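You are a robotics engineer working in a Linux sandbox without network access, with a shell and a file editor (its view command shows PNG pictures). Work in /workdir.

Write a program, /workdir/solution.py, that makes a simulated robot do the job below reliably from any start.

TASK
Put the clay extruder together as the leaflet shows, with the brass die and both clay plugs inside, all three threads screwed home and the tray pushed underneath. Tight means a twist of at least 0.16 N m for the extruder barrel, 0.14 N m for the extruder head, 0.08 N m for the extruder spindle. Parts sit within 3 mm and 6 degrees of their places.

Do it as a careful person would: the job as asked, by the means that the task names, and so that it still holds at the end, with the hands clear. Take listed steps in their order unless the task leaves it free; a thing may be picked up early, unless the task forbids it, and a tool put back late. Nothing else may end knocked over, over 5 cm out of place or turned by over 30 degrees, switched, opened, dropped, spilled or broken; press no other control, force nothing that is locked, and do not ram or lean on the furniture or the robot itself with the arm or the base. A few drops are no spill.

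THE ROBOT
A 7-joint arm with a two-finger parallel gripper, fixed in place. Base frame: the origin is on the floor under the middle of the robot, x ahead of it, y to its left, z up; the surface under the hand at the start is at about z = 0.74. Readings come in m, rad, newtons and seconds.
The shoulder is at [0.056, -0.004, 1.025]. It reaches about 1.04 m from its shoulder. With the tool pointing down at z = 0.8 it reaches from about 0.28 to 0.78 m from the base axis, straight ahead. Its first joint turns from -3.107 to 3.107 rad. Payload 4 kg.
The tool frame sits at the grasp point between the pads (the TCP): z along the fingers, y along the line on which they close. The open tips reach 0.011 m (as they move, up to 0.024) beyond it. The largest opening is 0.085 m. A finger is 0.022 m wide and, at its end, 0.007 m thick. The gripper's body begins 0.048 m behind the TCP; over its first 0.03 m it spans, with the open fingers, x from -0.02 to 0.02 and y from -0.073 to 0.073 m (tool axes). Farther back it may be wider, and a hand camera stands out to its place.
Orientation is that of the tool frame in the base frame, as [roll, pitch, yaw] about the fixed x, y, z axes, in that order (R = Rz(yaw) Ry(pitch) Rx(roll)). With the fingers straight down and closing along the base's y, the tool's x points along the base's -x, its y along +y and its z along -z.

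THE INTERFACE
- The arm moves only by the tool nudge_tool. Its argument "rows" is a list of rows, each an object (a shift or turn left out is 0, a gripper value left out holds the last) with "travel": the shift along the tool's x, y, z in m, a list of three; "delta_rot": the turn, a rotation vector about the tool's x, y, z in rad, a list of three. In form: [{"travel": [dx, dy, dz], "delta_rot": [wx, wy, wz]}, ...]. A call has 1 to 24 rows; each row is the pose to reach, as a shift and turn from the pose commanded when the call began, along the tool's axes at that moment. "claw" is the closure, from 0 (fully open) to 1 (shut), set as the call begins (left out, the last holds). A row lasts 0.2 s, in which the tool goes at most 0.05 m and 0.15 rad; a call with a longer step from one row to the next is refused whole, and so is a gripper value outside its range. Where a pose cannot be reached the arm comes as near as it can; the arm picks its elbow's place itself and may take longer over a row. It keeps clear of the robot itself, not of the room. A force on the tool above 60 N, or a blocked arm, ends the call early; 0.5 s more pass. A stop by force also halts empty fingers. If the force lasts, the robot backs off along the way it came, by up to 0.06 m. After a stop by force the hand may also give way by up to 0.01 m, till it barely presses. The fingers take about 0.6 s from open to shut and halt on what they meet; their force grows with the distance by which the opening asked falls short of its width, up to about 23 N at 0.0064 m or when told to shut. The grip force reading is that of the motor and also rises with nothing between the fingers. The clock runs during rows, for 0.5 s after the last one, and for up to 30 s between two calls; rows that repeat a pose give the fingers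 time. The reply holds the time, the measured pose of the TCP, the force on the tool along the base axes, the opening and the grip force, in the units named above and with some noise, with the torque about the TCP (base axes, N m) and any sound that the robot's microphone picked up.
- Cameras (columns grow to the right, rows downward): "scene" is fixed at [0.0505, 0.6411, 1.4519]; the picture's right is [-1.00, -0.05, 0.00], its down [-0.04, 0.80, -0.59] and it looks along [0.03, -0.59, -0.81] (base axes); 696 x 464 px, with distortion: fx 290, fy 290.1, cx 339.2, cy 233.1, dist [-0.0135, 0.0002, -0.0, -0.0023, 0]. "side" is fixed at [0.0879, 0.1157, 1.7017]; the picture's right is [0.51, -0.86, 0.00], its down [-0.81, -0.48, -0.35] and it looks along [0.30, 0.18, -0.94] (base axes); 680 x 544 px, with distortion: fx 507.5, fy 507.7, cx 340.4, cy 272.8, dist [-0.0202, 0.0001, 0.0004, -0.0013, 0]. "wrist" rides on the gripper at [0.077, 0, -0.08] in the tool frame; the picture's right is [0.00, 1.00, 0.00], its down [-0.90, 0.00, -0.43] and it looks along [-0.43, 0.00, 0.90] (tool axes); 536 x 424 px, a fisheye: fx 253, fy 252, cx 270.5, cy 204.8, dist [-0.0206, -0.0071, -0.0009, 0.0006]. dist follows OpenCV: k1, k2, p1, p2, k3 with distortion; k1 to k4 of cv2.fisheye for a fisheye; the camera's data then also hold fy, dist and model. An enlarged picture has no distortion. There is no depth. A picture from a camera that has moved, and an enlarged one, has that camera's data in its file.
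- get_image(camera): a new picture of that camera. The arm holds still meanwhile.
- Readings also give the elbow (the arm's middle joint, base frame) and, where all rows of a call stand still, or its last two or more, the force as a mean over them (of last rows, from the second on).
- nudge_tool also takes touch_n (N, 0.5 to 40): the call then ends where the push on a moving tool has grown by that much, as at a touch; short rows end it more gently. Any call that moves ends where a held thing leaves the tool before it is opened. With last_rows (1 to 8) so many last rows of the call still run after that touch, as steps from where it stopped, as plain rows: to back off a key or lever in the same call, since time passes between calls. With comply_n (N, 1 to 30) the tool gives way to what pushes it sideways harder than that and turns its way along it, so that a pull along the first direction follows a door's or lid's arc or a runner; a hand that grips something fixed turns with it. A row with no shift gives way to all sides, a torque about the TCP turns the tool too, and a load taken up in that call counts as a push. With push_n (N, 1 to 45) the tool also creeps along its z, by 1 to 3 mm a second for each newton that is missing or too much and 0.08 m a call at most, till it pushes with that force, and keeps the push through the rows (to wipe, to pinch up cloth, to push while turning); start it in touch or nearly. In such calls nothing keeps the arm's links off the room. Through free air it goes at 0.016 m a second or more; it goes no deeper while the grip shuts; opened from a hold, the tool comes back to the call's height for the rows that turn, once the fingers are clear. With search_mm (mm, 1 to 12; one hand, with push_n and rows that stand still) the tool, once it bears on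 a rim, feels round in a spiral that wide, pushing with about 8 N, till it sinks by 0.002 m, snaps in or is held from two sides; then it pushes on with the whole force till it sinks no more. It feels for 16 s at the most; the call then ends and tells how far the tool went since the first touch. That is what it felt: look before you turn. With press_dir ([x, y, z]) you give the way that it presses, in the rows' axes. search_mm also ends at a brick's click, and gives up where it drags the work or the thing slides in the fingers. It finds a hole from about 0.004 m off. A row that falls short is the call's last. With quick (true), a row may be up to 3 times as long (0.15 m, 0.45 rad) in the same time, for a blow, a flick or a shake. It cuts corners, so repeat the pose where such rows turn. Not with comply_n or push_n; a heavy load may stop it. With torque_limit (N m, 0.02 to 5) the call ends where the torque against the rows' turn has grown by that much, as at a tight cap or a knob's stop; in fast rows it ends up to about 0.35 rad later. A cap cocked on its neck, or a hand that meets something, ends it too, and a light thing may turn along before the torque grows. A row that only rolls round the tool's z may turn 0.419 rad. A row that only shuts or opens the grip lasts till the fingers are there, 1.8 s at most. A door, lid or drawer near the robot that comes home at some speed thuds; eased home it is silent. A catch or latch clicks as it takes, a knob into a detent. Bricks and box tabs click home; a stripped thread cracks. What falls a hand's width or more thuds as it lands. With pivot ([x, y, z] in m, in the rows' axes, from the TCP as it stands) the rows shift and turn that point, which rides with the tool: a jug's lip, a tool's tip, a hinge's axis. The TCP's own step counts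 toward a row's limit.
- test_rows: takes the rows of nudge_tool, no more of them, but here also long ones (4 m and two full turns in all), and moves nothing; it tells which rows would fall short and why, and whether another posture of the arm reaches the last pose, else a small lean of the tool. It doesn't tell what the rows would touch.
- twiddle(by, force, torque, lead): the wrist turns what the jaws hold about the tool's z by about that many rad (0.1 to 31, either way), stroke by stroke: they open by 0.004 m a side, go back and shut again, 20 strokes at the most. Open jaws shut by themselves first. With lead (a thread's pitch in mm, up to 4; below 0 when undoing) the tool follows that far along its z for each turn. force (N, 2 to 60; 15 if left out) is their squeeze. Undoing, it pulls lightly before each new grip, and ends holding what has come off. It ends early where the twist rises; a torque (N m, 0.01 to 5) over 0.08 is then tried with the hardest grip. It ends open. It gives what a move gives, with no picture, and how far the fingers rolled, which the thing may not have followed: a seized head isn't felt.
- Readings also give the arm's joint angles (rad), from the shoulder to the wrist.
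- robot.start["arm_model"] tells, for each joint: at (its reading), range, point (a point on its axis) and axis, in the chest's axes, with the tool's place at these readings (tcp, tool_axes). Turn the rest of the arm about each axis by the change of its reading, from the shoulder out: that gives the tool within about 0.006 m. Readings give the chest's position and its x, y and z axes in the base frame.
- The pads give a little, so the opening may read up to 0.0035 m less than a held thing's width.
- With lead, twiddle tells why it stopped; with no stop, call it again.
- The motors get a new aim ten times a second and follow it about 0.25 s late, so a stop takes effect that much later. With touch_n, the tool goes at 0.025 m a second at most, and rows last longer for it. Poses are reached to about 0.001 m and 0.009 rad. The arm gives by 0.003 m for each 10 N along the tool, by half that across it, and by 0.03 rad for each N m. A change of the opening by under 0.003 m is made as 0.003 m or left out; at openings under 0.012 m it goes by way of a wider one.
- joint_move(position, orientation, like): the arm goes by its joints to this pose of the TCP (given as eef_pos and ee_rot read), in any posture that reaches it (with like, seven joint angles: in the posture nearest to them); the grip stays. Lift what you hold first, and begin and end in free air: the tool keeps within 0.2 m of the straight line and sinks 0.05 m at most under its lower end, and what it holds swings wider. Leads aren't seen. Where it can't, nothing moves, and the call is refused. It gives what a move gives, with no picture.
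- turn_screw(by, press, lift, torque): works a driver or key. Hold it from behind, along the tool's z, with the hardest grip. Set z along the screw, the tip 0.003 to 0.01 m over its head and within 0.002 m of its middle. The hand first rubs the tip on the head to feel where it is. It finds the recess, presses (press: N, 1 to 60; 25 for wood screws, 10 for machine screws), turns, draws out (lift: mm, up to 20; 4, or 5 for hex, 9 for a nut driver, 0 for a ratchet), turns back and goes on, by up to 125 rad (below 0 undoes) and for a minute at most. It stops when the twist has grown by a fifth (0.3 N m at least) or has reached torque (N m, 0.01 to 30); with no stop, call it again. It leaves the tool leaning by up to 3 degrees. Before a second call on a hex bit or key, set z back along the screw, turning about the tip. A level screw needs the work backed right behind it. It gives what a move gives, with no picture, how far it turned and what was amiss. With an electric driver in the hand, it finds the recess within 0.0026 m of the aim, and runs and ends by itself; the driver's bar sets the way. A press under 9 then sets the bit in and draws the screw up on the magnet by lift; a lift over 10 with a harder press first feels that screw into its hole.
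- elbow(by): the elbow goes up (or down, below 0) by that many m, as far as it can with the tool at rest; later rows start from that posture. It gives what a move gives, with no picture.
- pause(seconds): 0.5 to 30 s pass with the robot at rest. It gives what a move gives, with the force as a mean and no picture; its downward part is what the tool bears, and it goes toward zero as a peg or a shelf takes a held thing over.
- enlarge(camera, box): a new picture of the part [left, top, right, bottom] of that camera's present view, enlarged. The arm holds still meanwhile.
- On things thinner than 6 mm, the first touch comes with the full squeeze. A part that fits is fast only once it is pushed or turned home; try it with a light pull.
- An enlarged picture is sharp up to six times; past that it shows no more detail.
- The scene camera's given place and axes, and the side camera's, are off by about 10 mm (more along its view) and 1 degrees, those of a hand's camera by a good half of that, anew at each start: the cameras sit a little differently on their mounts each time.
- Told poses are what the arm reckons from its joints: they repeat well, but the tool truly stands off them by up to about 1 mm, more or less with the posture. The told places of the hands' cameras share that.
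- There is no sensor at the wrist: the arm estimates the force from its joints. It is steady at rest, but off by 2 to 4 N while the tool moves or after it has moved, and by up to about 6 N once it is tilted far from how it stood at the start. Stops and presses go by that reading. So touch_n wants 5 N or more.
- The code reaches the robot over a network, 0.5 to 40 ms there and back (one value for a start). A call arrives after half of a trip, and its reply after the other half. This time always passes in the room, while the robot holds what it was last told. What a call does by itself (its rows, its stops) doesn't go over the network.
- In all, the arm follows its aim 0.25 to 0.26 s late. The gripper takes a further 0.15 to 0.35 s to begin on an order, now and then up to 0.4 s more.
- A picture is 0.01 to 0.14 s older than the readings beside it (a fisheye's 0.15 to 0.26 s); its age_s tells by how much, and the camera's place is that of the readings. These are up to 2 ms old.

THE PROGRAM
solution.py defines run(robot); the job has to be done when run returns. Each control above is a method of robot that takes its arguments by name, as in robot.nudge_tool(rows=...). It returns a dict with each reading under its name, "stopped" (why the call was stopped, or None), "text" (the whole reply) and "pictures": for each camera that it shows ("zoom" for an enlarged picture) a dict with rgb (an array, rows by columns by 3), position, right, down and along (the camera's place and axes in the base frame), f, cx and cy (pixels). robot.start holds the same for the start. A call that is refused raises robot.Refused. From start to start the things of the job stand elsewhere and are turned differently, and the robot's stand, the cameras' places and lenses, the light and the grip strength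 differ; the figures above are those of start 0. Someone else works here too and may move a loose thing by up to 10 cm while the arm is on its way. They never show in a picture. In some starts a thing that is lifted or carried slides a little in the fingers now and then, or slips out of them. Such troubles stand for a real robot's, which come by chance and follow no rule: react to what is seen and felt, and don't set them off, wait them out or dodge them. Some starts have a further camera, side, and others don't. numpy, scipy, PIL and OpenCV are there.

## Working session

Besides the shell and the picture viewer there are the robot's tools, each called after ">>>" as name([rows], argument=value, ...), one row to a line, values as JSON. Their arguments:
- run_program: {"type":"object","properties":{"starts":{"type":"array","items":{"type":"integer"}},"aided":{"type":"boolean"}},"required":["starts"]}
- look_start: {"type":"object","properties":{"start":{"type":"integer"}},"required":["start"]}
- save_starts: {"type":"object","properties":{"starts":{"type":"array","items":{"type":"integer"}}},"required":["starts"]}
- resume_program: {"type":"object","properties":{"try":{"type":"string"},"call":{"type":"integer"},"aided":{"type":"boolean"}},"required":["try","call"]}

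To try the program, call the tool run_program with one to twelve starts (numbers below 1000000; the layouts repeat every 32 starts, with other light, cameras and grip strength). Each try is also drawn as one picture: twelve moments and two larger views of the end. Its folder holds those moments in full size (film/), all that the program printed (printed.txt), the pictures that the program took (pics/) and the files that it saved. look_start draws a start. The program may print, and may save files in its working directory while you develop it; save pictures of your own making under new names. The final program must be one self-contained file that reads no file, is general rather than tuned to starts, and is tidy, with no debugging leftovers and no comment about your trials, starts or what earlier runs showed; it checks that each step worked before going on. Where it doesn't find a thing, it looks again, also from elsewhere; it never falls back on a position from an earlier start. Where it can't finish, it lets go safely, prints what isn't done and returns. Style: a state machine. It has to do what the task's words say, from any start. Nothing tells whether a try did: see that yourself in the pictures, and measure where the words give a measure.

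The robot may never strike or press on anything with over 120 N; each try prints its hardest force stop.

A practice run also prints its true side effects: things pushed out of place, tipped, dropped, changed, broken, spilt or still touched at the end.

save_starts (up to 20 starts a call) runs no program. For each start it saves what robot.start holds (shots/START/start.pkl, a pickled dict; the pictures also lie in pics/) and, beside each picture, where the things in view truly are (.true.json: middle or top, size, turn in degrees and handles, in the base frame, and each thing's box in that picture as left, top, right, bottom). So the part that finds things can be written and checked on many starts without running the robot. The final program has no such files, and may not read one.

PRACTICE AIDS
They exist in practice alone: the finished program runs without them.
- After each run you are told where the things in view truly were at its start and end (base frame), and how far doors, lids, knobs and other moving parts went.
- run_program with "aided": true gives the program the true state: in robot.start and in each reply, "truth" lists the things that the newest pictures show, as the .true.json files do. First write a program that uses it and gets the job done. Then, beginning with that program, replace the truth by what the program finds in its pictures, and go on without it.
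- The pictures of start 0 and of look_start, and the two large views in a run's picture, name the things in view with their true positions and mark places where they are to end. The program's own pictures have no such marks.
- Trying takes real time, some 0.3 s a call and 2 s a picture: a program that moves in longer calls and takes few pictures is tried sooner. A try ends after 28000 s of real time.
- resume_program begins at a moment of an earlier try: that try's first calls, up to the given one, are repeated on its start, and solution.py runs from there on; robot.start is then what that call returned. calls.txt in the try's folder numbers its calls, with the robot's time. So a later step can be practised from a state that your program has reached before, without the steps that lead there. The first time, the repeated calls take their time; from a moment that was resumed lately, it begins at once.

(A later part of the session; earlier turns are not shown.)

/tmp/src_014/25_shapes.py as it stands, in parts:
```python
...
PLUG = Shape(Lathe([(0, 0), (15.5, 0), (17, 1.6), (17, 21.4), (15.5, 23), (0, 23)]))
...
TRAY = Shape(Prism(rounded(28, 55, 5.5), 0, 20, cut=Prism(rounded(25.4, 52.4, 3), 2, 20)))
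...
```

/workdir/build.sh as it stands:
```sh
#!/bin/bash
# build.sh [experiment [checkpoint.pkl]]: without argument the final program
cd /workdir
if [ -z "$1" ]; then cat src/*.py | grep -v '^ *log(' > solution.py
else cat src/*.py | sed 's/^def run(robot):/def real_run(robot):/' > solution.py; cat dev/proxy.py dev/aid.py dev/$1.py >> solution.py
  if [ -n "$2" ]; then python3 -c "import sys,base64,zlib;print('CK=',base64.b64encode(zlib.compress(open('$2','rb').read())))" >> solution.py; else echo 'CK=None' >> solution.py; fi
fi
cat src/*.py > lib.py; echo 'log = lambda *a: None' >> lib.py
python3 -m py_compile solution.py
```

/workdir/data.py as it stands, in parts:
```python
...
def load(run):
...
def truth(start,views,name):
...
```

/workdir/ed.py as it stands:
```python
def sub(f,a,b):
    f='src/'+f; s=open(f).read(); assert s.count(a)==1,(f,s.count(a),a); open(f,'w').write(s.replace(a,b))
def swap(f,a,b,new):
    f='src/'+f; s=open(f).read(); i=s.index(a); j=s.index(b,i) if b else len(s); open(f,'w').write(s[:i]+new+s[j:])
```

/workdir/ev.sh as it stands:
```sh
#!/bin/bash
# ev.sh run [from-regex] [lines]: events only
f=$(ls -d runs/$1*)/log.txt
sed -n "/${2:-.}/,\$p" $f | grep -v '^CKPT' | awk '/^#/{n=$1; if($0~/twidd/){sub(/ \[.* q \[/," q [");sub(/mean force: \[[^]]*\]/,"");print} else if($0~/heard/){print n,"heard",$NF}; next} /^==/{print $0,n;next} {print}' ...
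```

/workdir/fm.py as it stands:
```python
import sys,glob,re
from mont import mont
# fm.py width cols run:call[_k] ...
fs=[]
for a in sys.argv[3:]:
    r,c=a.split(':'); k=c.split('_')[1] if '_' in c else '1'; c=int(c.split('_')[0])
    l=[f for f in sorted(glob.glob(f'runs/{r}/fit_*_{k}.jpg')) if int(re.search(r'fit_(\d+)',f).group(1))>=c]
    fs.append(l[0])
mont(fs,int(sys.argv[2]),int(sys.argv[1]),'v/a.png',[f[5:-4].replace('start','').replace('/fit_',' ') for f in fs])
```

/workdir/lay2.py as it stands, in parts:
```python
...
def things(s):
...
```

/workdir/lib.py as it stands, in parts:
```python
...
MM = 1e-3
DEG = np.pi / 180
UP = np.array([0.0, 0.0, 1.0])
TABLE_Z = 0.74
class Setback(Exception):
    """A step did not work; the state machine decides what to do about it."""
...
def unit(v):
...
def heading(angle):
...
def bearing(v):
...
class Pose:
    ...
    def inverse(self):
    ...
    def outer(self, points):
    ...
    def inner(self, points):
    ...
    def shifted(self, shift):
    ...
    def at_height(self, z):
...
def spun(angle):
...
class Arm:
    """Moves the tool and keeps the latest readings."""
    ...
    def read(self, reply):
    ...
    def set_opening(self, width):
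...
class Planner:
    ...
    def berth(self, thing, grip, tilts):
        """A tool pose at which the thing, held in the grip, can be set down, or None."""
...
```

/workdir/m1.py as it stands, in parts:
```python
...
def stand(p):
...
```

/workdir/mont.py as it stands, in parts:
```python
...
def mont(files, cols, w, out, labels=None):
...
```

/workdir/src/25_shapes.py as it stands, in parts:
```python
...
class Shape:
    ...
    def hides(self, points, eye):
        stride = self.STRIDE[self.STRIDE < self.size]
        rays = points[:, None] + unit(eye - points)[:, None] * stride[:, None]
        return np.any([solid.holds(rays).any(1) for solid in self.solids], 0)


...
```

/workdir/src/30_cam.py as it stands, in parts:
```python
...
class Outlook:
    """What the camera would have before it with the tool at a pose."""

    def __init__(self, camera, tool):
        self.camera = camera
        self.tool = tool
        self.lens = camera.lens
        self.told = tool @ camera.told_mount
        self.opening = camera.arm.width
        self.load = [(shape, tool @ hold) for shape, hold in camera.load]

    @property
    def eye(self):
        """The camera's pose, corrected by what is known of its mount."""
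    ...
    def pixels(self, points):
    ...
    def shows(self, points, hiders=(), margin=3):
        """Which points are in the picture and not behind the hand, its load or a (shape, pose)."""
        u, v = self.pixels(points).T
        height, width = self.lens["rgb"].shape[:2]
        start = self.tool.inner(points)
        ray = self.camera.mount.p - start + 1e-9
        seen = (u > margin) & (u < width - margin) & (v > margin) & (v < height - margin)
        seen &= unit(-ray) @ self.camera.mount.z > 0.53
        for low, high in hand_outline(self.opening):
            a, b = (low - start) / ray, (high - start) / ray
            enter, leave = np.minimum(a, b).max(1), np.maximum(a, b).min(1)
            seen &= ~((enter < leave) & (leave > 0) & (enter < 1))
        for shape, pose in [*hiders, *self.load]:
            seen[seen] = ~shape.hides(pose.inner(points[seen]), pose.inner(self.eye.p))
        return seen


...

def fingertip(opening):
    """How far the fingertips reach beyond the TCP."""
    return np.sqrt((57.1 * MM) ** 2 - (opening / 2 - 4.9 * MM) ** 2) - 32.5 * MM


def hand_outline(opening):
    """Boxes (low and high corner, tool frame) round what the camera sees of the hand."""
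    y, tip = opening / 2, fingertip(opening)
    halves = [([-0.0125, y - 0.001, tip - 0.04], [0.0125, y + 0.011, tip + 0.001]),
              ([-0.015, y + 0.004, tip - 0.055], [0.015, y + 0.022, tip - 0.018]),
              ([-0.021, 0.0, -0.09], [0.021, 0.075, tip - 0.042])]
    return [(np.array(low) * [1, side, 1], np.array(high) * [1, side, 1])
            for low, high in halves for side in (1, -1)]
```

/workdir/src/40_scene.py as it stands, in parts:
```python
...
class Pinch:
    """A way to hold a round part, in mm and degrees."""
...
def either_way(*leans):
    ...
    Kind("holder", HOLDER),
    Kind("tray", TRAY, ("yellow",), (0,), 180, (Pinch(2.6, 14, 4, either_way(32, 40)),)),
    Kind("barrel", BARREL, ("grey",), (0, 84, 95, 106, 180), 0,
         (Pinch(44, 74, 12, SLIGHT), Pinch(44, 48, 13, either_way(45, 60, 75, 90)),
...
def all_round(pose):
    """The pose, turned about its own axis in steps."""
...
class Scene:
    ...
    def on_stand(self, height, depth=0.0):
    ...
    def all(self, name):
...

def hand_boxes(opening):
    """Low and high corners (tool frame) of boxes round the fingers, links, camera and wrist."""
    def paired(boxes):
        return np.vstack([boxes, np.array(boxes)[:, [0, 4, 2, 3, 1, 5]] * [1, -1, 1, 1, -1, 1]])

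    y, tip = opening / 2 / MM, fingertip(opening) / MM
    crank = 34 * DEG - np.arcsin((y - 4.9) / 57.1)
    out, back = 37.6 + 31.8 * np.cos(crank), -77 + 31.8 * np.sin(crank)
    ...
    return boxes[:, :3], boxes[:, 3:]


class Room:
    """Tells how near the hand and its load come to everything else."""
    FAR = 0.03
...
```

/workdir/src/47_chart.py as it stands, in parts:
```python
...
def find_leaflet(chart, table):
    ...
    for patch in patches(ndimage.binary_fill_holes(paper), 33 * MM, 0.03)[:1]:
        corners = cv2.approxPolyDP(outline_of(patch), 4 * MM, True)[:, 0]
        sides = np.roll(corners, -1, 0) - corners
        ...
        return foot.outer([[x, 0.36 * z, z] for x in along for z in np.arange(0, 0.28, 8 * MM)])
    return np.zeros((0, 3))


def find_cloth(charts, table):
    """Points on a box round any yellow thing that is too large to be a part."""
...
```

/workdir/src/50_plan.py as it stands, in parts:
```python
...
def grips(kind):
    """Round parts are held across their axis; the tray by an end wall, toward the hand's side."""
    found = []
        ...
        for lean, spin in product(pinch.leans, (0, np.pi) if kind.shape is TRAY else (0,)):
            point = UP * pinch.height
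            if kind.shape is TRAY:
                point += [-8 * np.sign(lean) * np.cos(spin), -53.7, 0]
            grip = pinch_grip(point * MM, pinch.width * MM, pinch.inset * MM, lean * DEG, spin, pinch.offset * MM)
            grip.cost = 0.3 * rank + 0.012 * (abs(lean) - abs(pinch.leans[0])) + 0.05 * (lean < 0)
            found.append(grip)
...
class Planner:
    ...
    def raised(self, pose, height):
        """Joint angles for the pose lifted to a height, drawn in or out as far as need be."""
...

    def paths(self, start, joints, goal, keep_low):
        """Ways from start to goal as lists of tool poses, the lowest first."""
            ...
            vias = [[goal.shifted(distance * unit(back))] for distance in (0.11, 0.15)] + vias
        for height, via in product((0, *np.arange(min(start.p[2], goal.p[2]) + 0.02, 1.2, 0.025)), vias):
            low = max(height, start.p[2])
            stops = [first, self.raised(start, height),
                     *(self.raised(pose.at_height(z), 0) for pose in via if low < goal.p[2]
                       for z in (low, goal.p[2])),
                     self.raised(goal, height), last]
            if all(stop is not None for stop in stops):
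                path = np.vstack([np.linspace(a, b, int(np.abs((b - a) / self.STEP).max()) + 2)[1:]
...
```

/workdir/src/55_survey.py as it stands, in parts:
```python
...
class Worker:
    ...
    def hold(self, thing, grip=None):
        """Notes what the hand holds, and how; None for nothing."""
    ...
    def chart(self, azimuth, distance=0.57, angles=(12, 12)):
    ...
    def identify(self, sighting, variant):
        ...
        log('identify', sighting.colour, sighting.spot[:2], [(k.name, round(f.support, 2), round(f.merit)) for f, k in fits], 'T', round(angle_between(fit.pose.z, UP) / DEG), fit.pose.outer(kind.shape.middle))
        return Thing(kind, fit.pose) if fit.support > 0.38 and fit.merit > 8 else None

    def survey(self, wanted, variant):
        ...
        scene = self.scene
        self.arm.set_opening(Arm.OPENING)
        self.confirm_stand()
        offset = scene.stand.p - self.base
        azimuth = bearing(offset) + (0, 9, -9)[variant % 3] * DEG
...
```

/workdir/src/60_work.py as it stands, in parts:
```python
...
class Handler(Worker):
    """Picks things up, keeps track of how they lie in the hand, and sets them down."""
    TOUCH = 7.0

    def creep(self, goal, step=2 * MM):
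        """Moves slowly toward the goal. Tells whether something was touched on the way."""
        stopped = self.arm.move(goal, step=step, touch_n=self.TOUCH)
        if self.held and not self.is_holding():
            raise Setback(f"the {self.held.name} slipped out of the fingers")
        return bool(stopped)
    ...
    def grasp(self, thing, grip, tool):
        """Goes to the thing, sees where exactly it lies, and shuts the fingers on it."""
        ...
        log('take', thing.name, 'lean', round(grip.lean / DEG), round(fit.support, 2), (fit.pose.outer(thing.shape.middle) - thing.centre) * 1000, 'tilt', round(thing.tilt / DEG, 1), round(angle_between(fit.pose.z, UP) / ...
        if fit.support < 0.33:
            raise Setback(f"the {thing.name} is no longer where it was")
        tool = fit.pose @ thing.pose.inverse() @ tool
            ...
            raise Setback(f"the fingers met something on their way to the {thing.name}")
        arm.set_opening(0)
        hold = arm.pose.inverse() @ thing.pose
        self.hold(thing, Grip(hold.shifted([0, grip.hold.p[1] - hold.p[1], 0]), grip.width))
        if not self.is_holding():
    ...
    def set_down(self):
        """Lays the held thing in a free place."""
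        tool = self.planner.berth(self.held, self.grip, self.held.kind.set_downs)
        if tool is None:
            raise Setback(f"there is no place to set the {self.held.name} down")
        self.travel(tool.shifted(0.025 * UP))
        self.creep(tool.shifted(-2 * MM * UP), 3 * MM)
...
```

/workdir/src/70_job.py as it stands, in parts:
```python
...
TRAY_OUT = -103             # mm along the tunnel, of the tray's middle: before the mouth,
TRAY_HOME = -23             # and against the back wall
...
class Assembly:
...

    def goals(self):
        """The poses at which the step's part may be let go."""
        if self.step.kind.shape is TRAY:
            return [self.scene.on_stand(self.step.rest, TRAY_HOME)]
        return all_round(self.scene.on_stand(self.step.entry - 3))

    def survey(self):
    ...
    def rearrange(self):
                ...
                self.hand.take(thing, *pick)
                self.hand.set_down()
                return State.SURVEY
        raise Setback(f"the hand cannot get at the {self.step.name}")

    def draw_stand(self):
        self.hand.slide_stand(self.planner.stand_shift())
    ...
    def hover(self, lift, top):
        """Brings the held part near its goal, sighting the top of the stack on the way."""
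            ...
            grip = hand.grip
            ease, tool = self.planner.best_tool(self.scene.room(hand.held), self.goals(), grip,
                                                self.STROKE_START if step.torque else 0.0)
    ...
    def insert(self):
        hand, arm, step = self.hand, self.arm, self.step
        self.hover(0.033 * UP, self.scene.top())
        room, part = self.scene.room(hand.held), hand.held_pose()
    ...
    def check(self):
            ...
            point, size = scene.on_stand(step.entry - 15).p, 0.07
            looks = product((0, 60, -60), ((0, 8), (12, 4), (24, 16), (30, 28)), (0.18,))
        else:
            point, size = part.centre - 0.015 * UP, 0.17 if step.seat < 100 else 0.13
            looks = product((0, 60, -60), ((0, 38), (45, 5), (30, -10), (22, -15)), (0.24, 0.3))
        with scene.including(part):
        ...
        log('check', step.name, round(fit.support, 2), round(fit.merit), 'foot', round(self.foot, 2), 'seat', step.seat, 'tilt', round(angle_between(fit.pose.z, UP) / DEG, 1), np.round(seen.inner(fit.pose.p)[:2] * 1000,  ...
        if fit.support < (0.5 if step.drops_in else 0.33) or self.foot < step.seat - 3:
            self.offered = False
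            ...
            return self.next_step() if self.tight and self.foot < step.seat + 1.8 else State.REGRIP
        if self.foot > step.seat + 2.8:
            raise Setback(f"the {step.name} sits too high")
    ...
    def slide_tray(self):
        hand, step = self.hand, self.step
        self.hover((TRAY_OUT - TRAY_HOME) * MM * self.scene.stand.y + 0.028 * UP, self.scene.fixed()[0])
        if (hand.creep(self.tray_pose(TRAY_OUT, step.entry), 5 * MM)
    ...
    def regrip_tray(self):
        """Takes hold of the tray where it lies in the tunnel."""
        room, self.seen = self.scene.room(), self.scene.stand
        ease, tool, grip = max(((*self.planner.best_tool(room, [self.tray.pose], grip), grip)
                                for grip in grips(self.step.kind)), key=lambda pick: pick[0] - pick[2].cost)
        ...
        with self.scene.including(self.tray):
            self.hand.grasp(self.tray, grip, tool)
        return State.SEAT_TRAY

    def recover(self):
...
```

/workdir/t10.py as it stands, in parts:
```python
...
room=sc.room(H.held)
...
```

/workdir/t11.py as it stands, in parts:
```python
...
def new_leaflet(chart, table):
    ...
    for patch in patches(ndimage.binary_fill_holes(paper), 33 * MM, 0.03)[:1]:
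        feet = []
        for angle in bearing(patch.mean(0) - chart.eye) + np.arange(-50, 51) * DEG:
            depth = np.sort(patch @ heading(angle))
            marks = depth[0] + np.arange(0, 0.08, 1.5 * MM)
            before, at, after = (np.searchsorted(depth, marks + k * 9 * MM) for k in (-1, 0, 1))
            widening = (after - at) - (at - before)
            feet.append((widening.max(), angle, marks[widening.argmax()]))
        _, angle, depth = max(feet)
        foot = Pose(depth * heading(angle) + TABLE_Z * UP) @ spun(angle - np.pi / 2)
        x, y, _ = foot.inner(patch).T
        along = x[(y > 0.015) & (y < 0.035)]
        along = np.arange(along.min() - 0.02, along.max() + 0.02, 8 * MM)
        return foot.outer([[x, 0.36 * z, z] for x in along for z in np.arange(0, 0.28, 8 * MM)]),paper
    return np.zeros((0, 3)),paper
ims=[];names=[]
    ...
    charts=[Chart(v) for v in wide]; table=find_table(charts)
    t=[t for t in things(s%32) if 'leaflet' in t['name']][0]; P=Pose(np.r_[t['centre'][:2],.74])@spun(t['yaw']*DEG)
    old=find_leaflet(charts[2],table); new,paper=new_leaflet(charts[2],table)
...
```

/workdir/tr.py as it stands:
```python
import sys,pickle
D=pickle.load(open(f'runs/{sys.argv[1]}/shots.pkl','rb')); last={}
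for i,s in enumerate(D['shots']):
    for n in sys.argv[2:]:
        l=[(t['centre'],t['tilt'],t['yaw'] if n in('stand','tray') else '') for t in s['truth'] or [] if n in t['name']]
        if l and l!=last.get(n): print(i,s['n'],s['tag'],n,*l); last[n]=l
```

```bash
cd /workdir && python3 -c "
from lay2 import things
print([(t['name'],t['centre'],t['size'],t['yaw']) for t in things(29)])" | tail -1; cat lay2.py | head -20
```

```text
[('clay extruder stand', [0.513, 0.372, 0.772], [0.15, 0.13, 0.064], -45.0), ('brass twig die', [0.318, 0.33, 0.747], [0.041, 0.041, 0.014], 174.0), ('grey clay plug', [0.441, 0.624, 0.763], [0.034, 0.034, 0.023], -29.0), ('grey clay plug', [0.302, 0.554, 0.763], [0.034, 0.034, 0.023], 140.0), ('extruder piston', [0.244, 0.566, 0.764], [0.035, 0.035, 0.024], -53.0), ('yellow catch tray', [0.76, 0.14, 0.762], [0.056, 0.11, 0.02], -49.0), ('extruder barrel', [0.702, 0.461, 0.765], [0.055, 0.055, 0.088], -98.0), ('extruder head', [0.655, -0.033, 0.762], [0.055, 0.055, 0.026], -171.0), ('extruder spindle', [0.644, 0.212, 0.785], [0.043, 0.046, 0.067], -49.0), ('red star die', [0.31, 0.431, 0.759], [0.041, 0.041, 0.014], -40.0), ('blue ribbon die', [0.179, 0.54, 0.759], [0.041, 0.041, 0.014], -40.0), ('die ware board', [0.315, 0.57, 0.746], [0.27, 0.32, 0.012], -40.0)]
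import json, glob, pickle, numpy as np
def things(s):
    th = {}
    for c in ['scene','side','wrist']:
        try:
            for t in json.load(open(f'shots/{s}/pics/000_{c}.true.json'))['things']:
                th[(t['name'],tuple(t['centre']))] = t
        except FileNotFoundError: pass
    return list(th.values())
if __name__=='__main__':
  short={'brass twig die':'die','clay extruder stand':'stand','extruder barrel':'bar','extruder head':'head','extruder piston':'pis','extruder spindle':'spi','grey clay plug':'plug','yellow catch tray':'tray','extruder leaflet':'leaf'}
  for s in range(32):
    st = pickle.load(open(f'shots/{s}/start.pkl','rb'))
    o=[]
    for t in sorted(things(s),key=lambda t:t['name']):
        if t['name'] in short:
            c=t['centre']
            o.append('%s r%.2f a%d%s%s'%(short[t['name']],np.hypot(c[0]-.06,c[1]),np.degrees(np.arctan2(c[1],c[0]-.06)),(' T%d'%t['tilt'] if t['tilt'] else ''), ' y%d'%t['yaw'] if short[t['name']] in('stand','bar','leaf') else ''))
    print(s,len(st['pictures']),' | '.join(o))
```

```bash
cd /workdir && python3 - <<'E'
s=open('t11.py').read()
s=s.replace("t=[t for t in things(s%32) if 'leaflet' in t['name']][0];","t=truth(start,views,'leaflet')[0];")
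open('t11.py','w').write(s)
E
python3 t11.py
```

```text
013_start224 [0.42, 0.193, 0.265] [-220.  -98.  212.  -99.] [-243. -100.  229. -100.]
013_start225 [0.42, 0.193, 0.265] [-221.  -90.  179.  -90.] [-239.  -89.  249.  -92.]
013_start226 [0.42, 0.193, 0.265] [-210. -105.  214. -112.] [-235. -105.  228. -117.]
013_start227 [0.42, 0.193, 0.265] [-212. -109.  204. -106.] [-232. -109.  232. -107.]
015_start142 [0.42, 0.193, 0.265] [-226.  -91.  214.  -97.] [-251.  -91.  229. -101.]
015_start143 [0.42, 0.193, 0.265] [-219. -102.  205. -108.] [-243. -105.  229. -109.]
015_start149 [0.42, 0.193, 0.265] [-209. -113.  215. -113.] [-239. -111.  233. -117.]
015_start152 [0.42, 0.193, 0.265] [-198. -104.  218. -106.] [-243. -103.  229. -110.]
015_start157 [0.42, 0.193, 0.265] [-237.  -84.   95. -136.] [-245.  -94.  243.  -98.]
015_start158 [0.42, 0.193, 0.265] [-217. -100.  207. -103.] [-241. -101.  231. -105.]
015_start224 [0.42, 0.193, 0.265] [-216.  -98.  216.  -99.] [-243.  -97.  229. -102.]
015_start227 [0.42, 0.193, 0.265] [-212. -109.  204. -106.] [-232. -111.  232. -104.]
```

View /workdir/v/a.png

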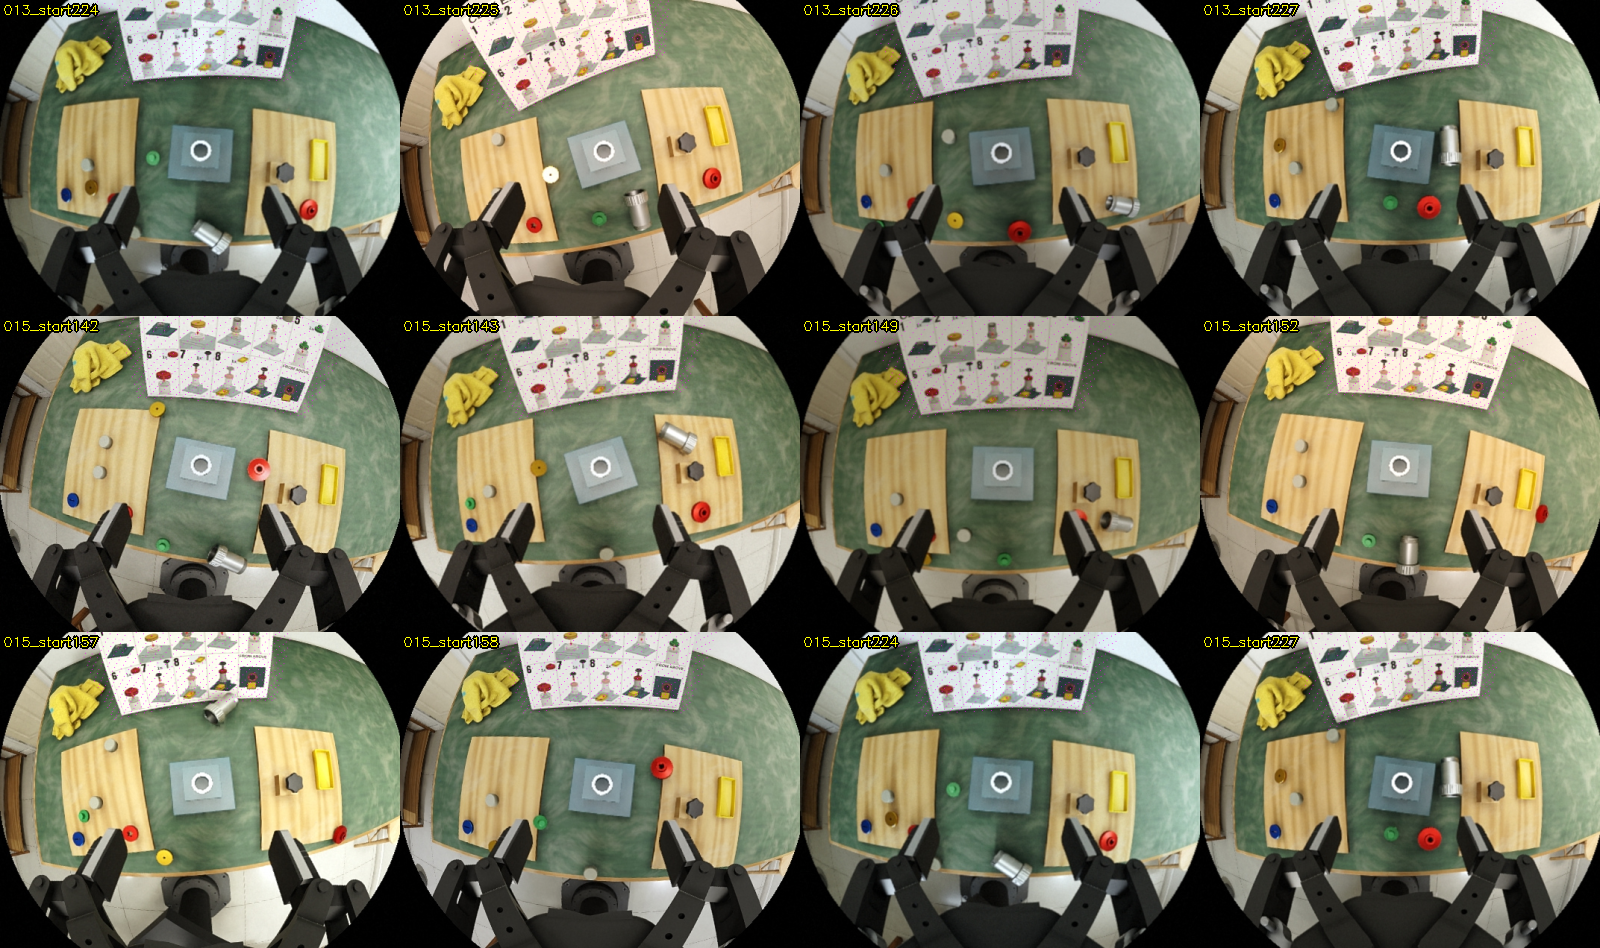

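```bash
cd /workdir && ./ev.sh 015_start143 . 200 | grep -v '^#\|share' | head -75 | cut -c1-170; python3 tr.py 015_start143 barrel | head
```

```text
== SURVEY die #1
teal [(1836, ([0.558, 0.406 , 0.752 ]))]
calibrate [[0.58, 0.58, 0.39, 0.56], [0.68, 0.68, 0.66, 0.63]]
calibrate [[0.68, 0.67, 0.67, 0.63], [0.59, 0.58, 0.53, 0.56]]
calibrate [[0.68, 0.68, 0.67, 0.63], [0.58, 0.58, 0.53, 0.56]]
survey boards [(([0.350, 0.605, 0.739]), 136), (([0.741, 0.178 , 0.739]), 132)] clutter [1925, 2904]
identify blue [0.210 0.585] [('other die', (0.83), 62)] T 0 [0.212 0.583 0.759]
identify red [0.643 0.133] [('head', (0.59), 69), ('other die', (0.26), -11)] T 1 [0.640 0.132 0.763]
identify red [0.336 0.463] [('head', (0.16), -47), ('other die', (0.81), 63)] T 0 [0.335 0.466 0.759 ]
identify yellow [0.472 0.526 ] [('tray', (0.2), -90), ('die', (0.82), 68)] T 36 [0.471 0.522 0.754]
identify yellow [0.818 0.162] [('tray', (0.63), 98), ('die', (0.17), -22)] T 1 [0.809 0.161 0.761]
identify green [0.259 0.627] [('piston', (0.69), 80)] T 0 [0.259 0.623 0.765 ]
identify grey [0.339 0.593] [('barrel', (0.1), -54), ('spindle', (0.12), -38), ('plug', (0.73), 57)] T 0 [0.336 0.589 0.763]
identify grey [0.414 0.265] [('barrel', (0.19), -29), ('spindle', (0.21), -28), ('plug', (0.65), 35)] T 0 [0.415 0.263 0.751]
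identify grey [0.706 0.252] [('barrel', (0.32), -24), ('spindle', (0.61), 47), ('plug', (0.23), -24)] T 1 [0.692 0.230 0.785]
identify grey [0.762 0.295] [('barrel', (0.58), 52), ('spindle', (0.37), -1), ('plug', (0.41), 5)] T 94 [0.745 0.305 0.778]
== FETCH die #43
take die lean 0 0.87 [-0.590 1.025 0.422] tilt 35.6 35.3
hold die 0.88 49 0.88 49 [-0.3 0. -0.7 -0.1 -0.1 -0. ] [-0.3 0. -0.7 -0.1 -0.1 -0. ]
== INSERT die #52
sight stand 0.57 111 [ 0.1 -0. 0.2]
hold die 0.88 45 0.89 48 [-0.5 -0.1 0. 0.1 -0.1 -0. ] [-0.6 -0.1 0.1 0.1 -0.1 -0. ]
insert die foot 60.766 lowest 59.8 [ 0.2 -0.8 3. ]
== CHECK die #61
sight stand 0.58 111 [ 1.4 -0.9 -0.8]
check die 0.9 100 foot 59.37 seat 59.8 tilt 0.1 [0.3 0.4]
== FETCH barrel #64
take barrel lean 90 0.35 [-1.129 2.213 -0.386] tilt 93.7 93.6
hold barrel 0.51 20 0.54 27 [-1.8 -0.5 0.2 0. -2.1 0.4] [-2. -0.7 1.3 0. -1.6 0.6]
== INSERT barrel #72
sight stand 0.06 -65 [ 1.2 3.8 -0.1]
SETBACK the stand is not where it was
== RECOVER barrel #76
refind stand 0.51 73 [-1.496 0.856 -0.847]
== INSERT barrel #81
sight stand 0.05 -68 [-1.1 5.1 0. ]
SETBACK the stand is not where it was
== RECOVER barrel #83
refind stand 0.54 86 [ 0.440 -0.181 -0.935]
== INSERT barrel #88
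sight stand 0.05 -69 [-2.3 4.6 0. ]
SETBACK the stand is not where it was
== RECOVER barrel #90
refind stand 0.63 135 [ 0.199 0.177 -0.538]
== CHECK barrel #99
sight stand 0.56 81 [ 1.4 -0.5 0.2]
check barrel 0.1 -61 foot 64.44 seat 54 tilt 0.3 [-1.3 -1.1]
== SURVEY barrel #102
refind stand 0.63 128 [-1.653 0.229 -1.333]
survey boards [(([0.351, 0.61 , 0.740]), 136), (([0.740, 0.179, 0.739]), 132)] clutter [1960, 3108]
identify blue [0.210 0.583] [('other die', (0.86), 61)] T 0 [0.212 0.582 0.759]
identify red [0.642 0.132 ] [('head', (0.54), 55), ('other die', (0.17), -16)] T 1 [0.641 0.132 0.764]
identify red [0.336 0.463] [('head', (0.2), -42), ('other die', (0.83), 65)] T 0 [0.336 0.464 0.758]
identify yellow [0.818 0.160] [('tray', (0.69), 124), ('die', (0.16), -25)] T 1 [0.810 0.162 0.760]
identify green [0.257 0.627] [('piston', (0.77), 73)] T 0 [0.257 0.626 0.764]
identify grey [0.523 0.253] [('barrel', (0.48), 27), ('spindle', (0.26), -15), ('plug', (0.3), 4)] T 95 [0.524 0.251 0.766]
identify grey [0.707 0.240] [('barrel', (0.35), -36), ('spindle', (0.61), 49), ('plug', (0.19), -17)] T 0 [0.693 0.230 0.785]
identify grey [0.414 0.262] [('barrel', (0.12), -46), ('spindle', (0.29), -8), ('plug', (0.67), 41)] T 0 [0.414 0.263 0.751]
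identify grey [0.341 0.590] [('barrel', (0.11), -58), ('spindle', (0.13), -31), ('plug', (0.78), 52)] T 0 [0.334 0.590 0.764]
== FETCH barrel #132
take barrel lean 60 0.63 [ 0.154 0.187 -0.686] tilt 95.2 95.0
hold barrel 0.66 47 0.67 47 [-0.7 -0.2 -0.5 0.1 -0.2 0.1] [-0.8 -0.2 -0.2 0.1 -0.1 0.1]
== INSERT barrel #140
sight stand 0.29 -28 [-0.1 0.3 0.1]
SETBACK the stand is not where it was
== RECOVER barrel #143
refind stand 0.57 98 [ 0.121 0.256 -0.658]
== INSERT barrel #147
sight stand 0.29 -27 [-0.7 0.9 -0.1]
SETBACK the stand is not where it was
== RECOVER barrel #150
refind stand 0.56 96 [-0.098 -0.388 -0.871]
== INSERT barrel #154
sight stand 0.3 -27 [-0.4 0.1 -0.1]
SETBACK the stand is not where it was
0 1  barrel ([0.745, 0.306, 0.777], 95, '')
26 72 FETCH barrel barrel ([0.746, 0.307, 0.818], 95, '')
27 76 INSERT barrel barrel ([0.612, 0.225, 0.888], 1, '')
28 81 RECOVER barrel barrel ([0.555, 0.399, 0.959], 91, '')
29 83 INSERT barrel barrel ([0.61, 0.224, 0.888], 0, '')
30 88 RECOVER barrel barrel ([0.552, 0.401, 0.96], 91, '')
31 90 INSERT barrel barrel ([0.61, 0.224, 0.887], 0, '')
32 99 RECOVER barrel barrel ([0.525, 0.25, 0.766], 95, '')
49 140 FETCH barrel barrel ([0.523, 0.25, 0.806], 95, '')
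50 143 INSERT barrel barrel ([0.564, 0.315, 0.887], 0, '')
```

```bash
cd /workdir && ./ev.sh 015_start143 . 400 | grep -v '^#\|share' | grep -B3 -A12 'no longer' | cut -c1-170; ./ev.sh 015_start143 . 400 | grep 'take barrel' ; ls runs/015_start143/fit_01[6-9]* runs/015_start143/fit_02[0-3]*|tr '\n' ' '
```

```text
identify grey [0.709 0.221] [('barrel', (0.22), -32), ('spindle', (0.62), 52), ('plug', (0.23), -15)] T 0 [0.692 0.229 0.785]
== FETCH barrel #206
take barrel lean 0 0.06 [-6.590 -1.686 -0.072] tilt 0.1 1.3
SETBACK the barrel is no longer where it was
== RECOVER barrel #209
== SURVEY barrel #213
refind stand 0.65 139 [ 0.464 -1.063 -0.484]
survey boards [(([0.346, 0.606, 0.739]), 136), (([0.741, 0.177, 0.740]), 132)] clutter [1960, 2943]
identify blue [0.207 0.587] [('other die', (0.83), 66)] T 0 [0.212 0.582 0.759]
identify red [0.643 0.132] [('head', (0.6), 68), ('other die', (0.26), -13)] T 1 [0.640 0.131 0.763]
identify red [0.333 0.467] [('head', (0.18), -44), ('other die', (0.81), 64)] T 0 [0.336 0.465 0.758]
identify yellow [0.819 0.162] [('tray', (0.47), 33), ('die', (0.16), -26)] T 2 [0.809 0.159 0.762]
identify green [0.256 0.628] [('piston', (0.71), 79)] T 0 [0.259 0.623 0.765]
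identify grey [0.553 0.366] [('barrel', (0.32), -6), ('spindle', (0.39), -3), ('plug', (0.21), -6)] T 67 [0.545 0.343 0.763]
identify grey [0.511 0.318] [('barrel', (0.64), 84), ('spindle', (0.18), -24), ('plug', (0.2), -10)] T 0 [0.518 0.304 0.783]
identify grey [0.336 0.594] [('barrel', (0.09), -56), ('spindle', (0.14), -37), ('plug', (0.74), 50)] T 0 [0.336 0.589 0.763]
take barrel lean 90 0.35 [-1.129 2.213 -0.386] tilt 93.7 93.6
take barrel lean 60 0.63 [ 0.154 0.187 -0.686] tilt 95.2 95.0
take barrel lean 0 0.06 [-6.590 -1.686 -0.072] tilt 0.1 1.3
take barrel lean 0 0.64 [-0.440 -0.573 0.244] tilt 0.2 0.1
runs/015_start143/fit_0164_1.jpg runs/015_start143/fit_0167_1.jpg runs/015_start143/fit_0167_2.jpg runs/015_start143/fit_0209_1.jpg 
```

```bash
cd /workdir && python3 tr.py 015_start143 barrel | sed -n '10,24p';  ./ev.sh 015_start143 . 400 | grep -v '^#\|share' | grep -B14 'no longer' | grep grey| cut -c1-170; python3 fm.py 500 3 015_start143:67 015_start143:72 015_start143:209
```

```text
50 143 INSERT barrel barrel ([0.564, 0.315, 0.887], 0, '')
51 147 RECOVER barrel barrel ([0.555, 0.402, 0.958], 60, '')
52 150 INSERT barrel barrel ([0.565, 0.314, 0.887], 0, '')
53 154 RECOVER barrel barrel ([0.555, 0.402, 0.959], 60, '')
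54 156 INSERT barrel barrel ([0.565, 0.313, 0.887], 1, '')
55 164 RECOVER barrel barrel ([0.522, 0.251, 0.784], 0, '')
74 209 FETCH barrel barrel ([0.519, 0.304, 0.784], 0, '')
91 252 FETCH barrel barrel ([0.52, 0.304, 0.825], 0, '')
92 254 INSERT barrel barrel ([0.566, 0.403, 0.888], 0, '')
94 276 CHECK barrel barrel ([0.566, 0.403, 0.838], 0, '')
identify grey [0.527 0.259] [('barrel', (0.65), 76), ('spindle', (0.26), -23), ('plug', (0.31), -18)] T 0 [0.521 0.251 0.783]
identify grey [0.337 0.596] [('barrel', (0.11), -60), ('spindle', (0.15), -34), ('plug', (0.73), 55)] T 0 [0.336 0.588 0.763]
identify grey [0.413 0.264] [('barrel', (0.13), -43), ('spindle', (0.42), -16), ('plug', (0.69), 39)] T 0 [0.415 0.263 0.751]
identify grey [0.709 0.221] [('barrel', (0.22), -32), ('spindle', (0.62), 52), ('plug', (0.23), -15)] T 0 [0.692 0.229 0.785]
```

View /workdir/v/a.png

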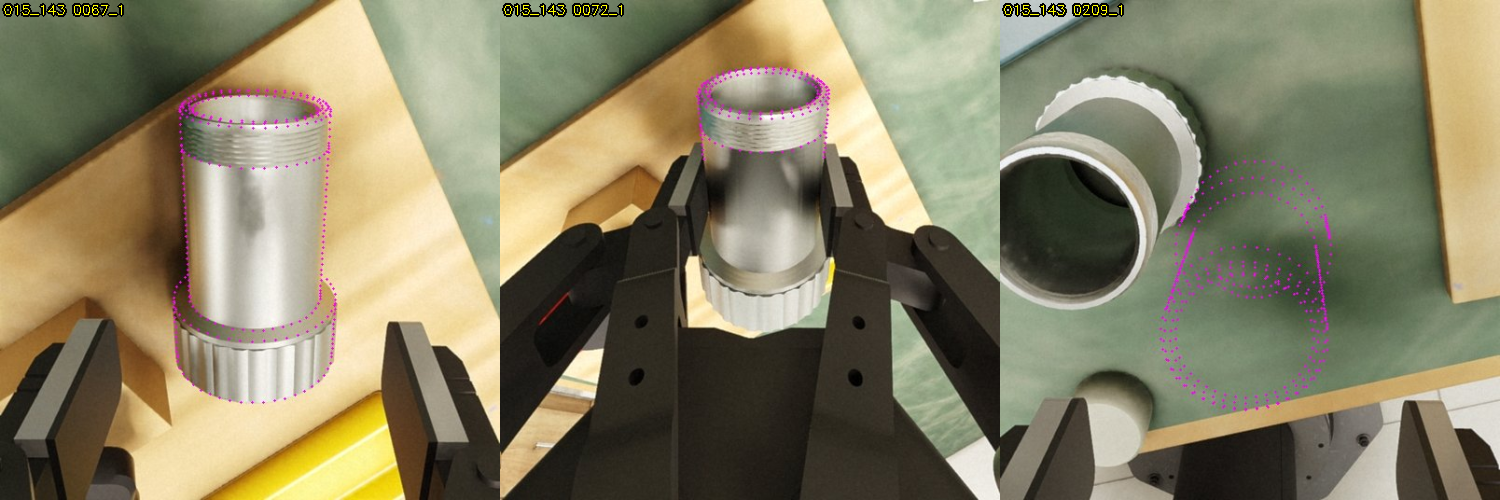

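```bash
cd /workdir && cp -r src src_015 && cat > e1.py <<'E'
from ed import *
sub('25_shapes.py','''        stride = self.STRIDE[self.STRIDE < self.size]
        rays = points[:, None] + unit(eye - points)[:, None] * stride[:, None]
''','''        way = unit(eye - points)
        skip = np.maximum(((self.middle - points) * way).sum(1) - self.size / 2, 0)
        stride = skip[:, None] + self.STRIDE[self.STRIDE < self.size]
        rays = points[:, None] + way[:, None] * stride[..., None]
''')
swap('47_chart.py','        corners = cv2.approxPolyDP','    return np.zeros((0, 3))\n\n\ndef find_cloth','''        feet = []
        for angle in bearing(patch.mean(0) - chart.eye) + np.arange(-50, 51) * DEG:
            depths = np.sort(patch @ heading(angle))
            marks = depths[0] + np.arange(0, 0.08, 1.5 * MM)
            before, at, after = (np.searchsorted(depths, marks + k * 9 * MM) for k in (-1, 0, 1))
            widening = (after - at) - (at - before)
            feet.append((widening.max(), angle, marks[widening.argmax()]))
        _, angle, depth = max(feet)
        foot = Pose(depth * heading(angle) + TABLE_Z * UP) @ spun(angle - np.pi / 2)
        along, behind, _ = foot.inner(patch).T
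        along = along[behind < 0.035]
        return foot.outer([[x, 0.36 * z, z] for z in np.arange(0, 0.28, 8 * MM)
                           for x in np.arange(along.min() - 0.012, along.max() + 0.016, 8 * MM)])
''')
sub('55_survey.py','if fit.support > 0.38 and fit.merit > 8 else None','if fit.support > 0.38 and fit.merit > 200 * kind.shape.size else None')
# hand mask from the hand's boxes
swap('30_cam.py','\n\ndef fingertip',None,'')
sub('30_cam.py','for low, high in hand_outline(self.opening):','for low, high in zip(*hand_boxes(self.opening, body=False)):')
s=open('src/40_scene.py').read(); i=s.index('def hand_boxes'); j=s.index('class Room')
open('src/40_scene.py','w').write(s[:i]+s[j:])
open('src/25_shapes.py','a').write('''

def fingertip(opening):
    """How far the fingertips reach beyond the TCP."""
    return np.sqrt((57.1 * MM) ** 2 - (opening / 2 - 4.9 * MM) ** 2) - 32.5 * MM


def hand_boxes(opening, body=True):
    """Low and high corners (tool frame) of boxes round the fingers, links, palm, wrist and camera."""
    def paired(boxes):
        return np.vstack([boxes, np.array(boxes)[:, [0, 4, 2, 3, 1, 5]] * [1, -1, 1, 1, -1, 1]])

    y, tip = opening / 2 / MM, fingertip(opening) / MM
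    crank = 34 * DEG - np.arcsin((y - 4.9) / 57.1)
    out, back = 37.6 + 31.8 * np.cos(crank), -77 + 31.8 * np.sin(crank)
    finger = [[-11, y, tip - 8, 11, y + 7.5, tip], [-11, y, tip - 40, 11, y + 15, tip - 7],
              [-16, y, tip - 56, 16, y + 17, tip - 38]]
    links = [[-14, 0, -100, 14, y + 32.5, tip - 44], [-14, 0, -100, 14, out, back],
             [-14, 0, -100, 14, (out + y + 40) / 2, (back + tip - 37) / 2],
             [-20, 0, -100, 20, y + 15, tip - 50]]
    palm = [[-20, -42, -100, 20, 42, -68]]
    rest = [[-42, -42, -360, 42, 42, -95], [-53, -20, -120, 0, 20, -80],
            [0, -15, -125, 98, 15, -78], [0, -46, -172, 78, 46, -128]]
    boxes = np.vstack([paired(finger), paired(links), palm + rest * body]) * MM
    return boxes[:, :3], boxes[:, 3:]
''')
sub('40_scene.py','(Pinch(2.6, 14, 4, either_way(32, 40)),)),','\n         (Pinch(2.6, 15, 4, (40, 34)), Pinch(2.6, 15, 4, (-40, -34)))),')
sub('40_scene.py','(0,), 180, \n','(0,), 180,\n')
sub('50_plan.py','''            point = UP * pinch.height
            if kind.shape is TRAY:
                point += [-8 * np.sign(lean) * np.cos(spin), -53.7, 0]
''','''            point = np.array([0, -53.7 * (kind.shape is TRAY), pinch.height])
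''')
sub('50_plan.py',"the tray by an end wall, toward the hand's side.","the tray by an end wall, from either side.")
sub('50_plan.py','0.012 * (abs(lean) - abs(pinch.leans[0]))','0.012 * abs(abs(lean) - abs(pinch.leans[0]))')
# straight climbs
swap('50_plan.py','        for height, via in product((0,','            if all(stop is not None','''        for height, via in product((0, *np.arange(min(start.p[2], goal.p[2]) + 0.02, 1.2, 0.025)), vias):
            low = max(height, start.p[2])
            stops = [first, *self.climb(start, height), self.raised(start, height),
                     *(stop for pose in via if low < goal.p[2] for stop in
                       [*self.climb(pose.at_height(low), goal.p[2]), self.raised(pose, 0)]),
                     self.raised(goal, height), *self.climb(goal, height)[::-1], last]
''')
sub('50_plan.py','    def paths(self','''    def climb(self, pose, height):
        """Joint angles for the stages of a straight way up from the pose."""
        return [self.raised(pose, z) for z in np.arange(pose.p[2], height - 0.015, 0.04)]

    def paths(self''')
sub('60_work.py','        if fit.support < 0.33:\n            raise Setback(f"the {thing.name} is no','        if fit.support < 0.28:\n            raise Setback(f"the {thing.name} is no')
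sub('70_job.py','''    def goals(self):
        """The poses at which the step's part may be let go."""
        if self.step.kind.shape is TRAY:
            return [self.scene.on_stand(self.step.rest, TRAY_HOME)]
        return all_round(self.scene.on_stand(self.step.entry - 3))
''','''    def goals(self, short=0):
        """The poses at which the step's part may be let go, or those so many mm short of them."""
        if self.step.kind.shape is TRAY:
            return [self.scene.on_stand(self.step.rest, TRAY_HOME - short)]
        return all_round(self.scene.on_stand(self.step.entry - 3 + short))
''')
sub('70_job.py','self.scene.room(hand.held), self.goals(), grip,','self.scene.room(hand.held), self.goals(3), grip,')
sub('70_job.py','self.hover(0.033 * UP,','self.hover(0.03 * UP,')
sub('70_job.py','self.hover((TRAY_OUT - TRAY_HOME) * MM','self.hover((TRAY_OUT - TRAY_HOME + 3) * MM')
sub('70_job.py','''        room, self.seen = self.scene.room(), self.scene.stand
''','''        room, checked = self.scene.room(), self.tray.centre
''')
sub('70_job.py','''            self.hand.grasp(self.tray, grip, tool)
''','''            self.hand.grasp(self.tray, grip, tool)
        self.seen = self.scene.stand.shifted(self.tray.centre - checked)
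''')
sub('70_job.py','''            looks = product((0, 60, -60), ((0, 8), (12, 4), (24, 16), (30, 28)), (0.18,))
''','''            looks = product(sides, ((0, 8), (12, 4), (24, 16), (30, 28)), (0.18,))
''')
sub('70_job.py','''            looks = product((0, 60, -60), ((0, 38),''','''            looks = product(sides, ((0, 38),''')
sub('70_job.py','''        self.arm.set_opening(Arm.OPENING)
        if step.drops_in:''','''        self.arm.set_opening(Arm.OPENING)
        sides = np.roll((0, 60, -60), self.setbacks)
        if step.drops_in:''')
sub('70_job.py','''        if fit.support < (0.5 if step.drops_in else 0.33) or self.foot < step.seat - 3:''','''        play = 11 if part.shape is PLUG else 3
        if fit.support < (0.5 if step.drops_in else 0.33) or self.foot < step.seat - play:''')
sub('70_job.py','if self.foot > step.seat + 2.8:','if self.foot > step.seat + play:')
sub('70_job.py','''            hand.set_down()
        else:
            hand.hold(None)
            if arm''','''            hand.set_down()
            self.offered = False
        else:
            hand.hold(None)
            if arm''')
E
python3 e1.py && ./build.sh full && python3 t10.py && cat > t12.py <<'E'
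from data import *; from mont import mont
ims=[]
for run,ns in (('015_start227',(362,377,390)),('015_start143',(72,52,64))):
    start,cam,views=load(run)
    for n in ns:
        v=next(v for v in views if v.n>=n); im=v.rgb[:,:,::-1].copy()
        g=np.stack(np.meshgrid(np.arange(-.25,.25,.003),np.arange(-.25,.25,.003),[.2]),-1).reshape(-1,3); P=v.eye.outer(g); px=v.pixels(P); ok=v.shows(P)
        for p in px[~ok]:
            if abs(p).max()<2000: cv2.circle(im,tuple(np.round(p).astype(int).tolist()),1,(255,0,255),-1)
        ims.append(im)
mont(ims,3,500,'v/a.png',['']*6)
E
python3 t12.py
```

```text
runs/015_start227/ck_319_RECOVER_tray.pkl
1.0251079593085344
start 0.03 goal 0.013999999999447947 0.03 [0.315  0.1126 0.0824] [ 0.0168 -0.1571  0.0673] [ 0.459  1.038 -0.103  1.049  0.747  1.054  1.415] [ 0.4192  0.6142 -0.      2.073  -0.741   0.6836 -0.731 ]
0 23 6 -0.023814233942785257 [0.2165 0.0192 0.0389] -0.00340529323937799
4 25 6 -0.012452150303397302 [0.2202 0.0206 0.0515] 0.0
8 28 7 0.0 [0.2392 0.0384 0.0821] 0.014872754587416282
12 34 18 0.0 [ 0.1074 -0.0784  0.137 ] 0.03
16 37 19 0.0 [ 0.1103 -0.0761  0.1634] 0.03
20 40 21 0.0 [ 0.098  -0.0864  0.1922] 0.03
24 45 23 0.01226656717938897 [ 0.1166 -0.0687  0.2427] 0.03
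28 48 45 0.012862694467693427 [ 0.0152 -0.1559  0.0808] 0.03
32 52 49 0.012862694467693427 [ 0.0152 -0.1559  0.0808] 0.03
36 63 60 0.012862694467693427 [ 0.0152 -0.1559  0.0808] 0.03
40 73 70 0.012862694467693427 [ 0.0152 -0.1559  0.0808] 0.03
44 69 66 0.012862694467693427 [ 0.0152 -0.1559  0.0808] 0.03
```

View /workdir/v/a.png

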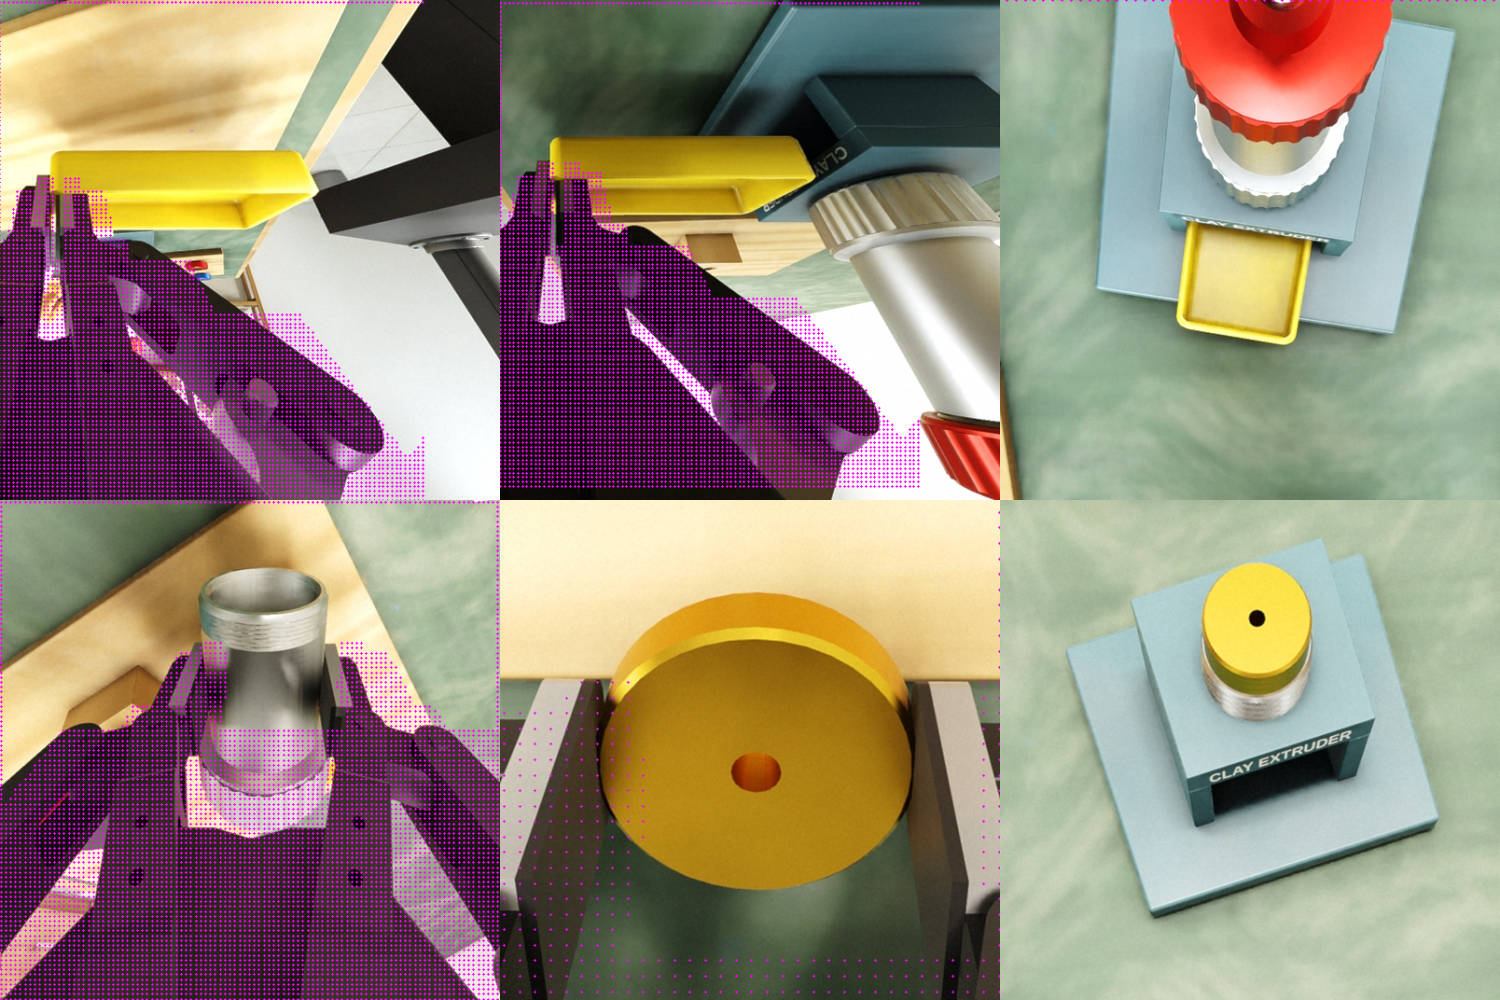

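```bash
cd /workdir && cat > e2.py <<'E'
from ed import *
sub('30_cam.py','''            a, b = (low - start) / ray, (high - start) / ray
''','''            a, b = (low - start) / ray, (high + self.BLUR - start) / ray
''')
sub('30_cam.py','''with the tool at a pose."""

''','''with the tool at a pose."""
    BLUR = np.array([1.5, 0, 1.5]) * MM     # how far the hand may seem to reach into the picture

''')
sub('60_work.py','''        """Lays the held thing in a free place."""
        tool = self.planner.berth(self.held, self.grip, self.held.kind.set_downs)
        if tool is None:
            raise Setback(f"there is no place to set the {self.held.name} down")
''','''        """Lays the held thing in a free place, or else back where it was taken."""
        tool = self.planner.berth(self.held, self.grip, self.held.kind.set_downs) or self.taken_at
''')
sub('60_work.py','''        arm.set_opening(0)
        hold = arm.pose.inverse() @ thing.pose
''','''        arm.set_opening(0)
        self.taken_at, hold = arm.pose, arm.pose.inverse() @ thing.pose
''')
sub('60_work.py','''    TOUCH = 7.0

''','''    TOUCH = 7.0

    def __init__(self, robot):
        super().__init__(robot)
        self.taken_at = None

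''')
E
python3 e2.py && ./build.sh full
```

```text
(no output)
```

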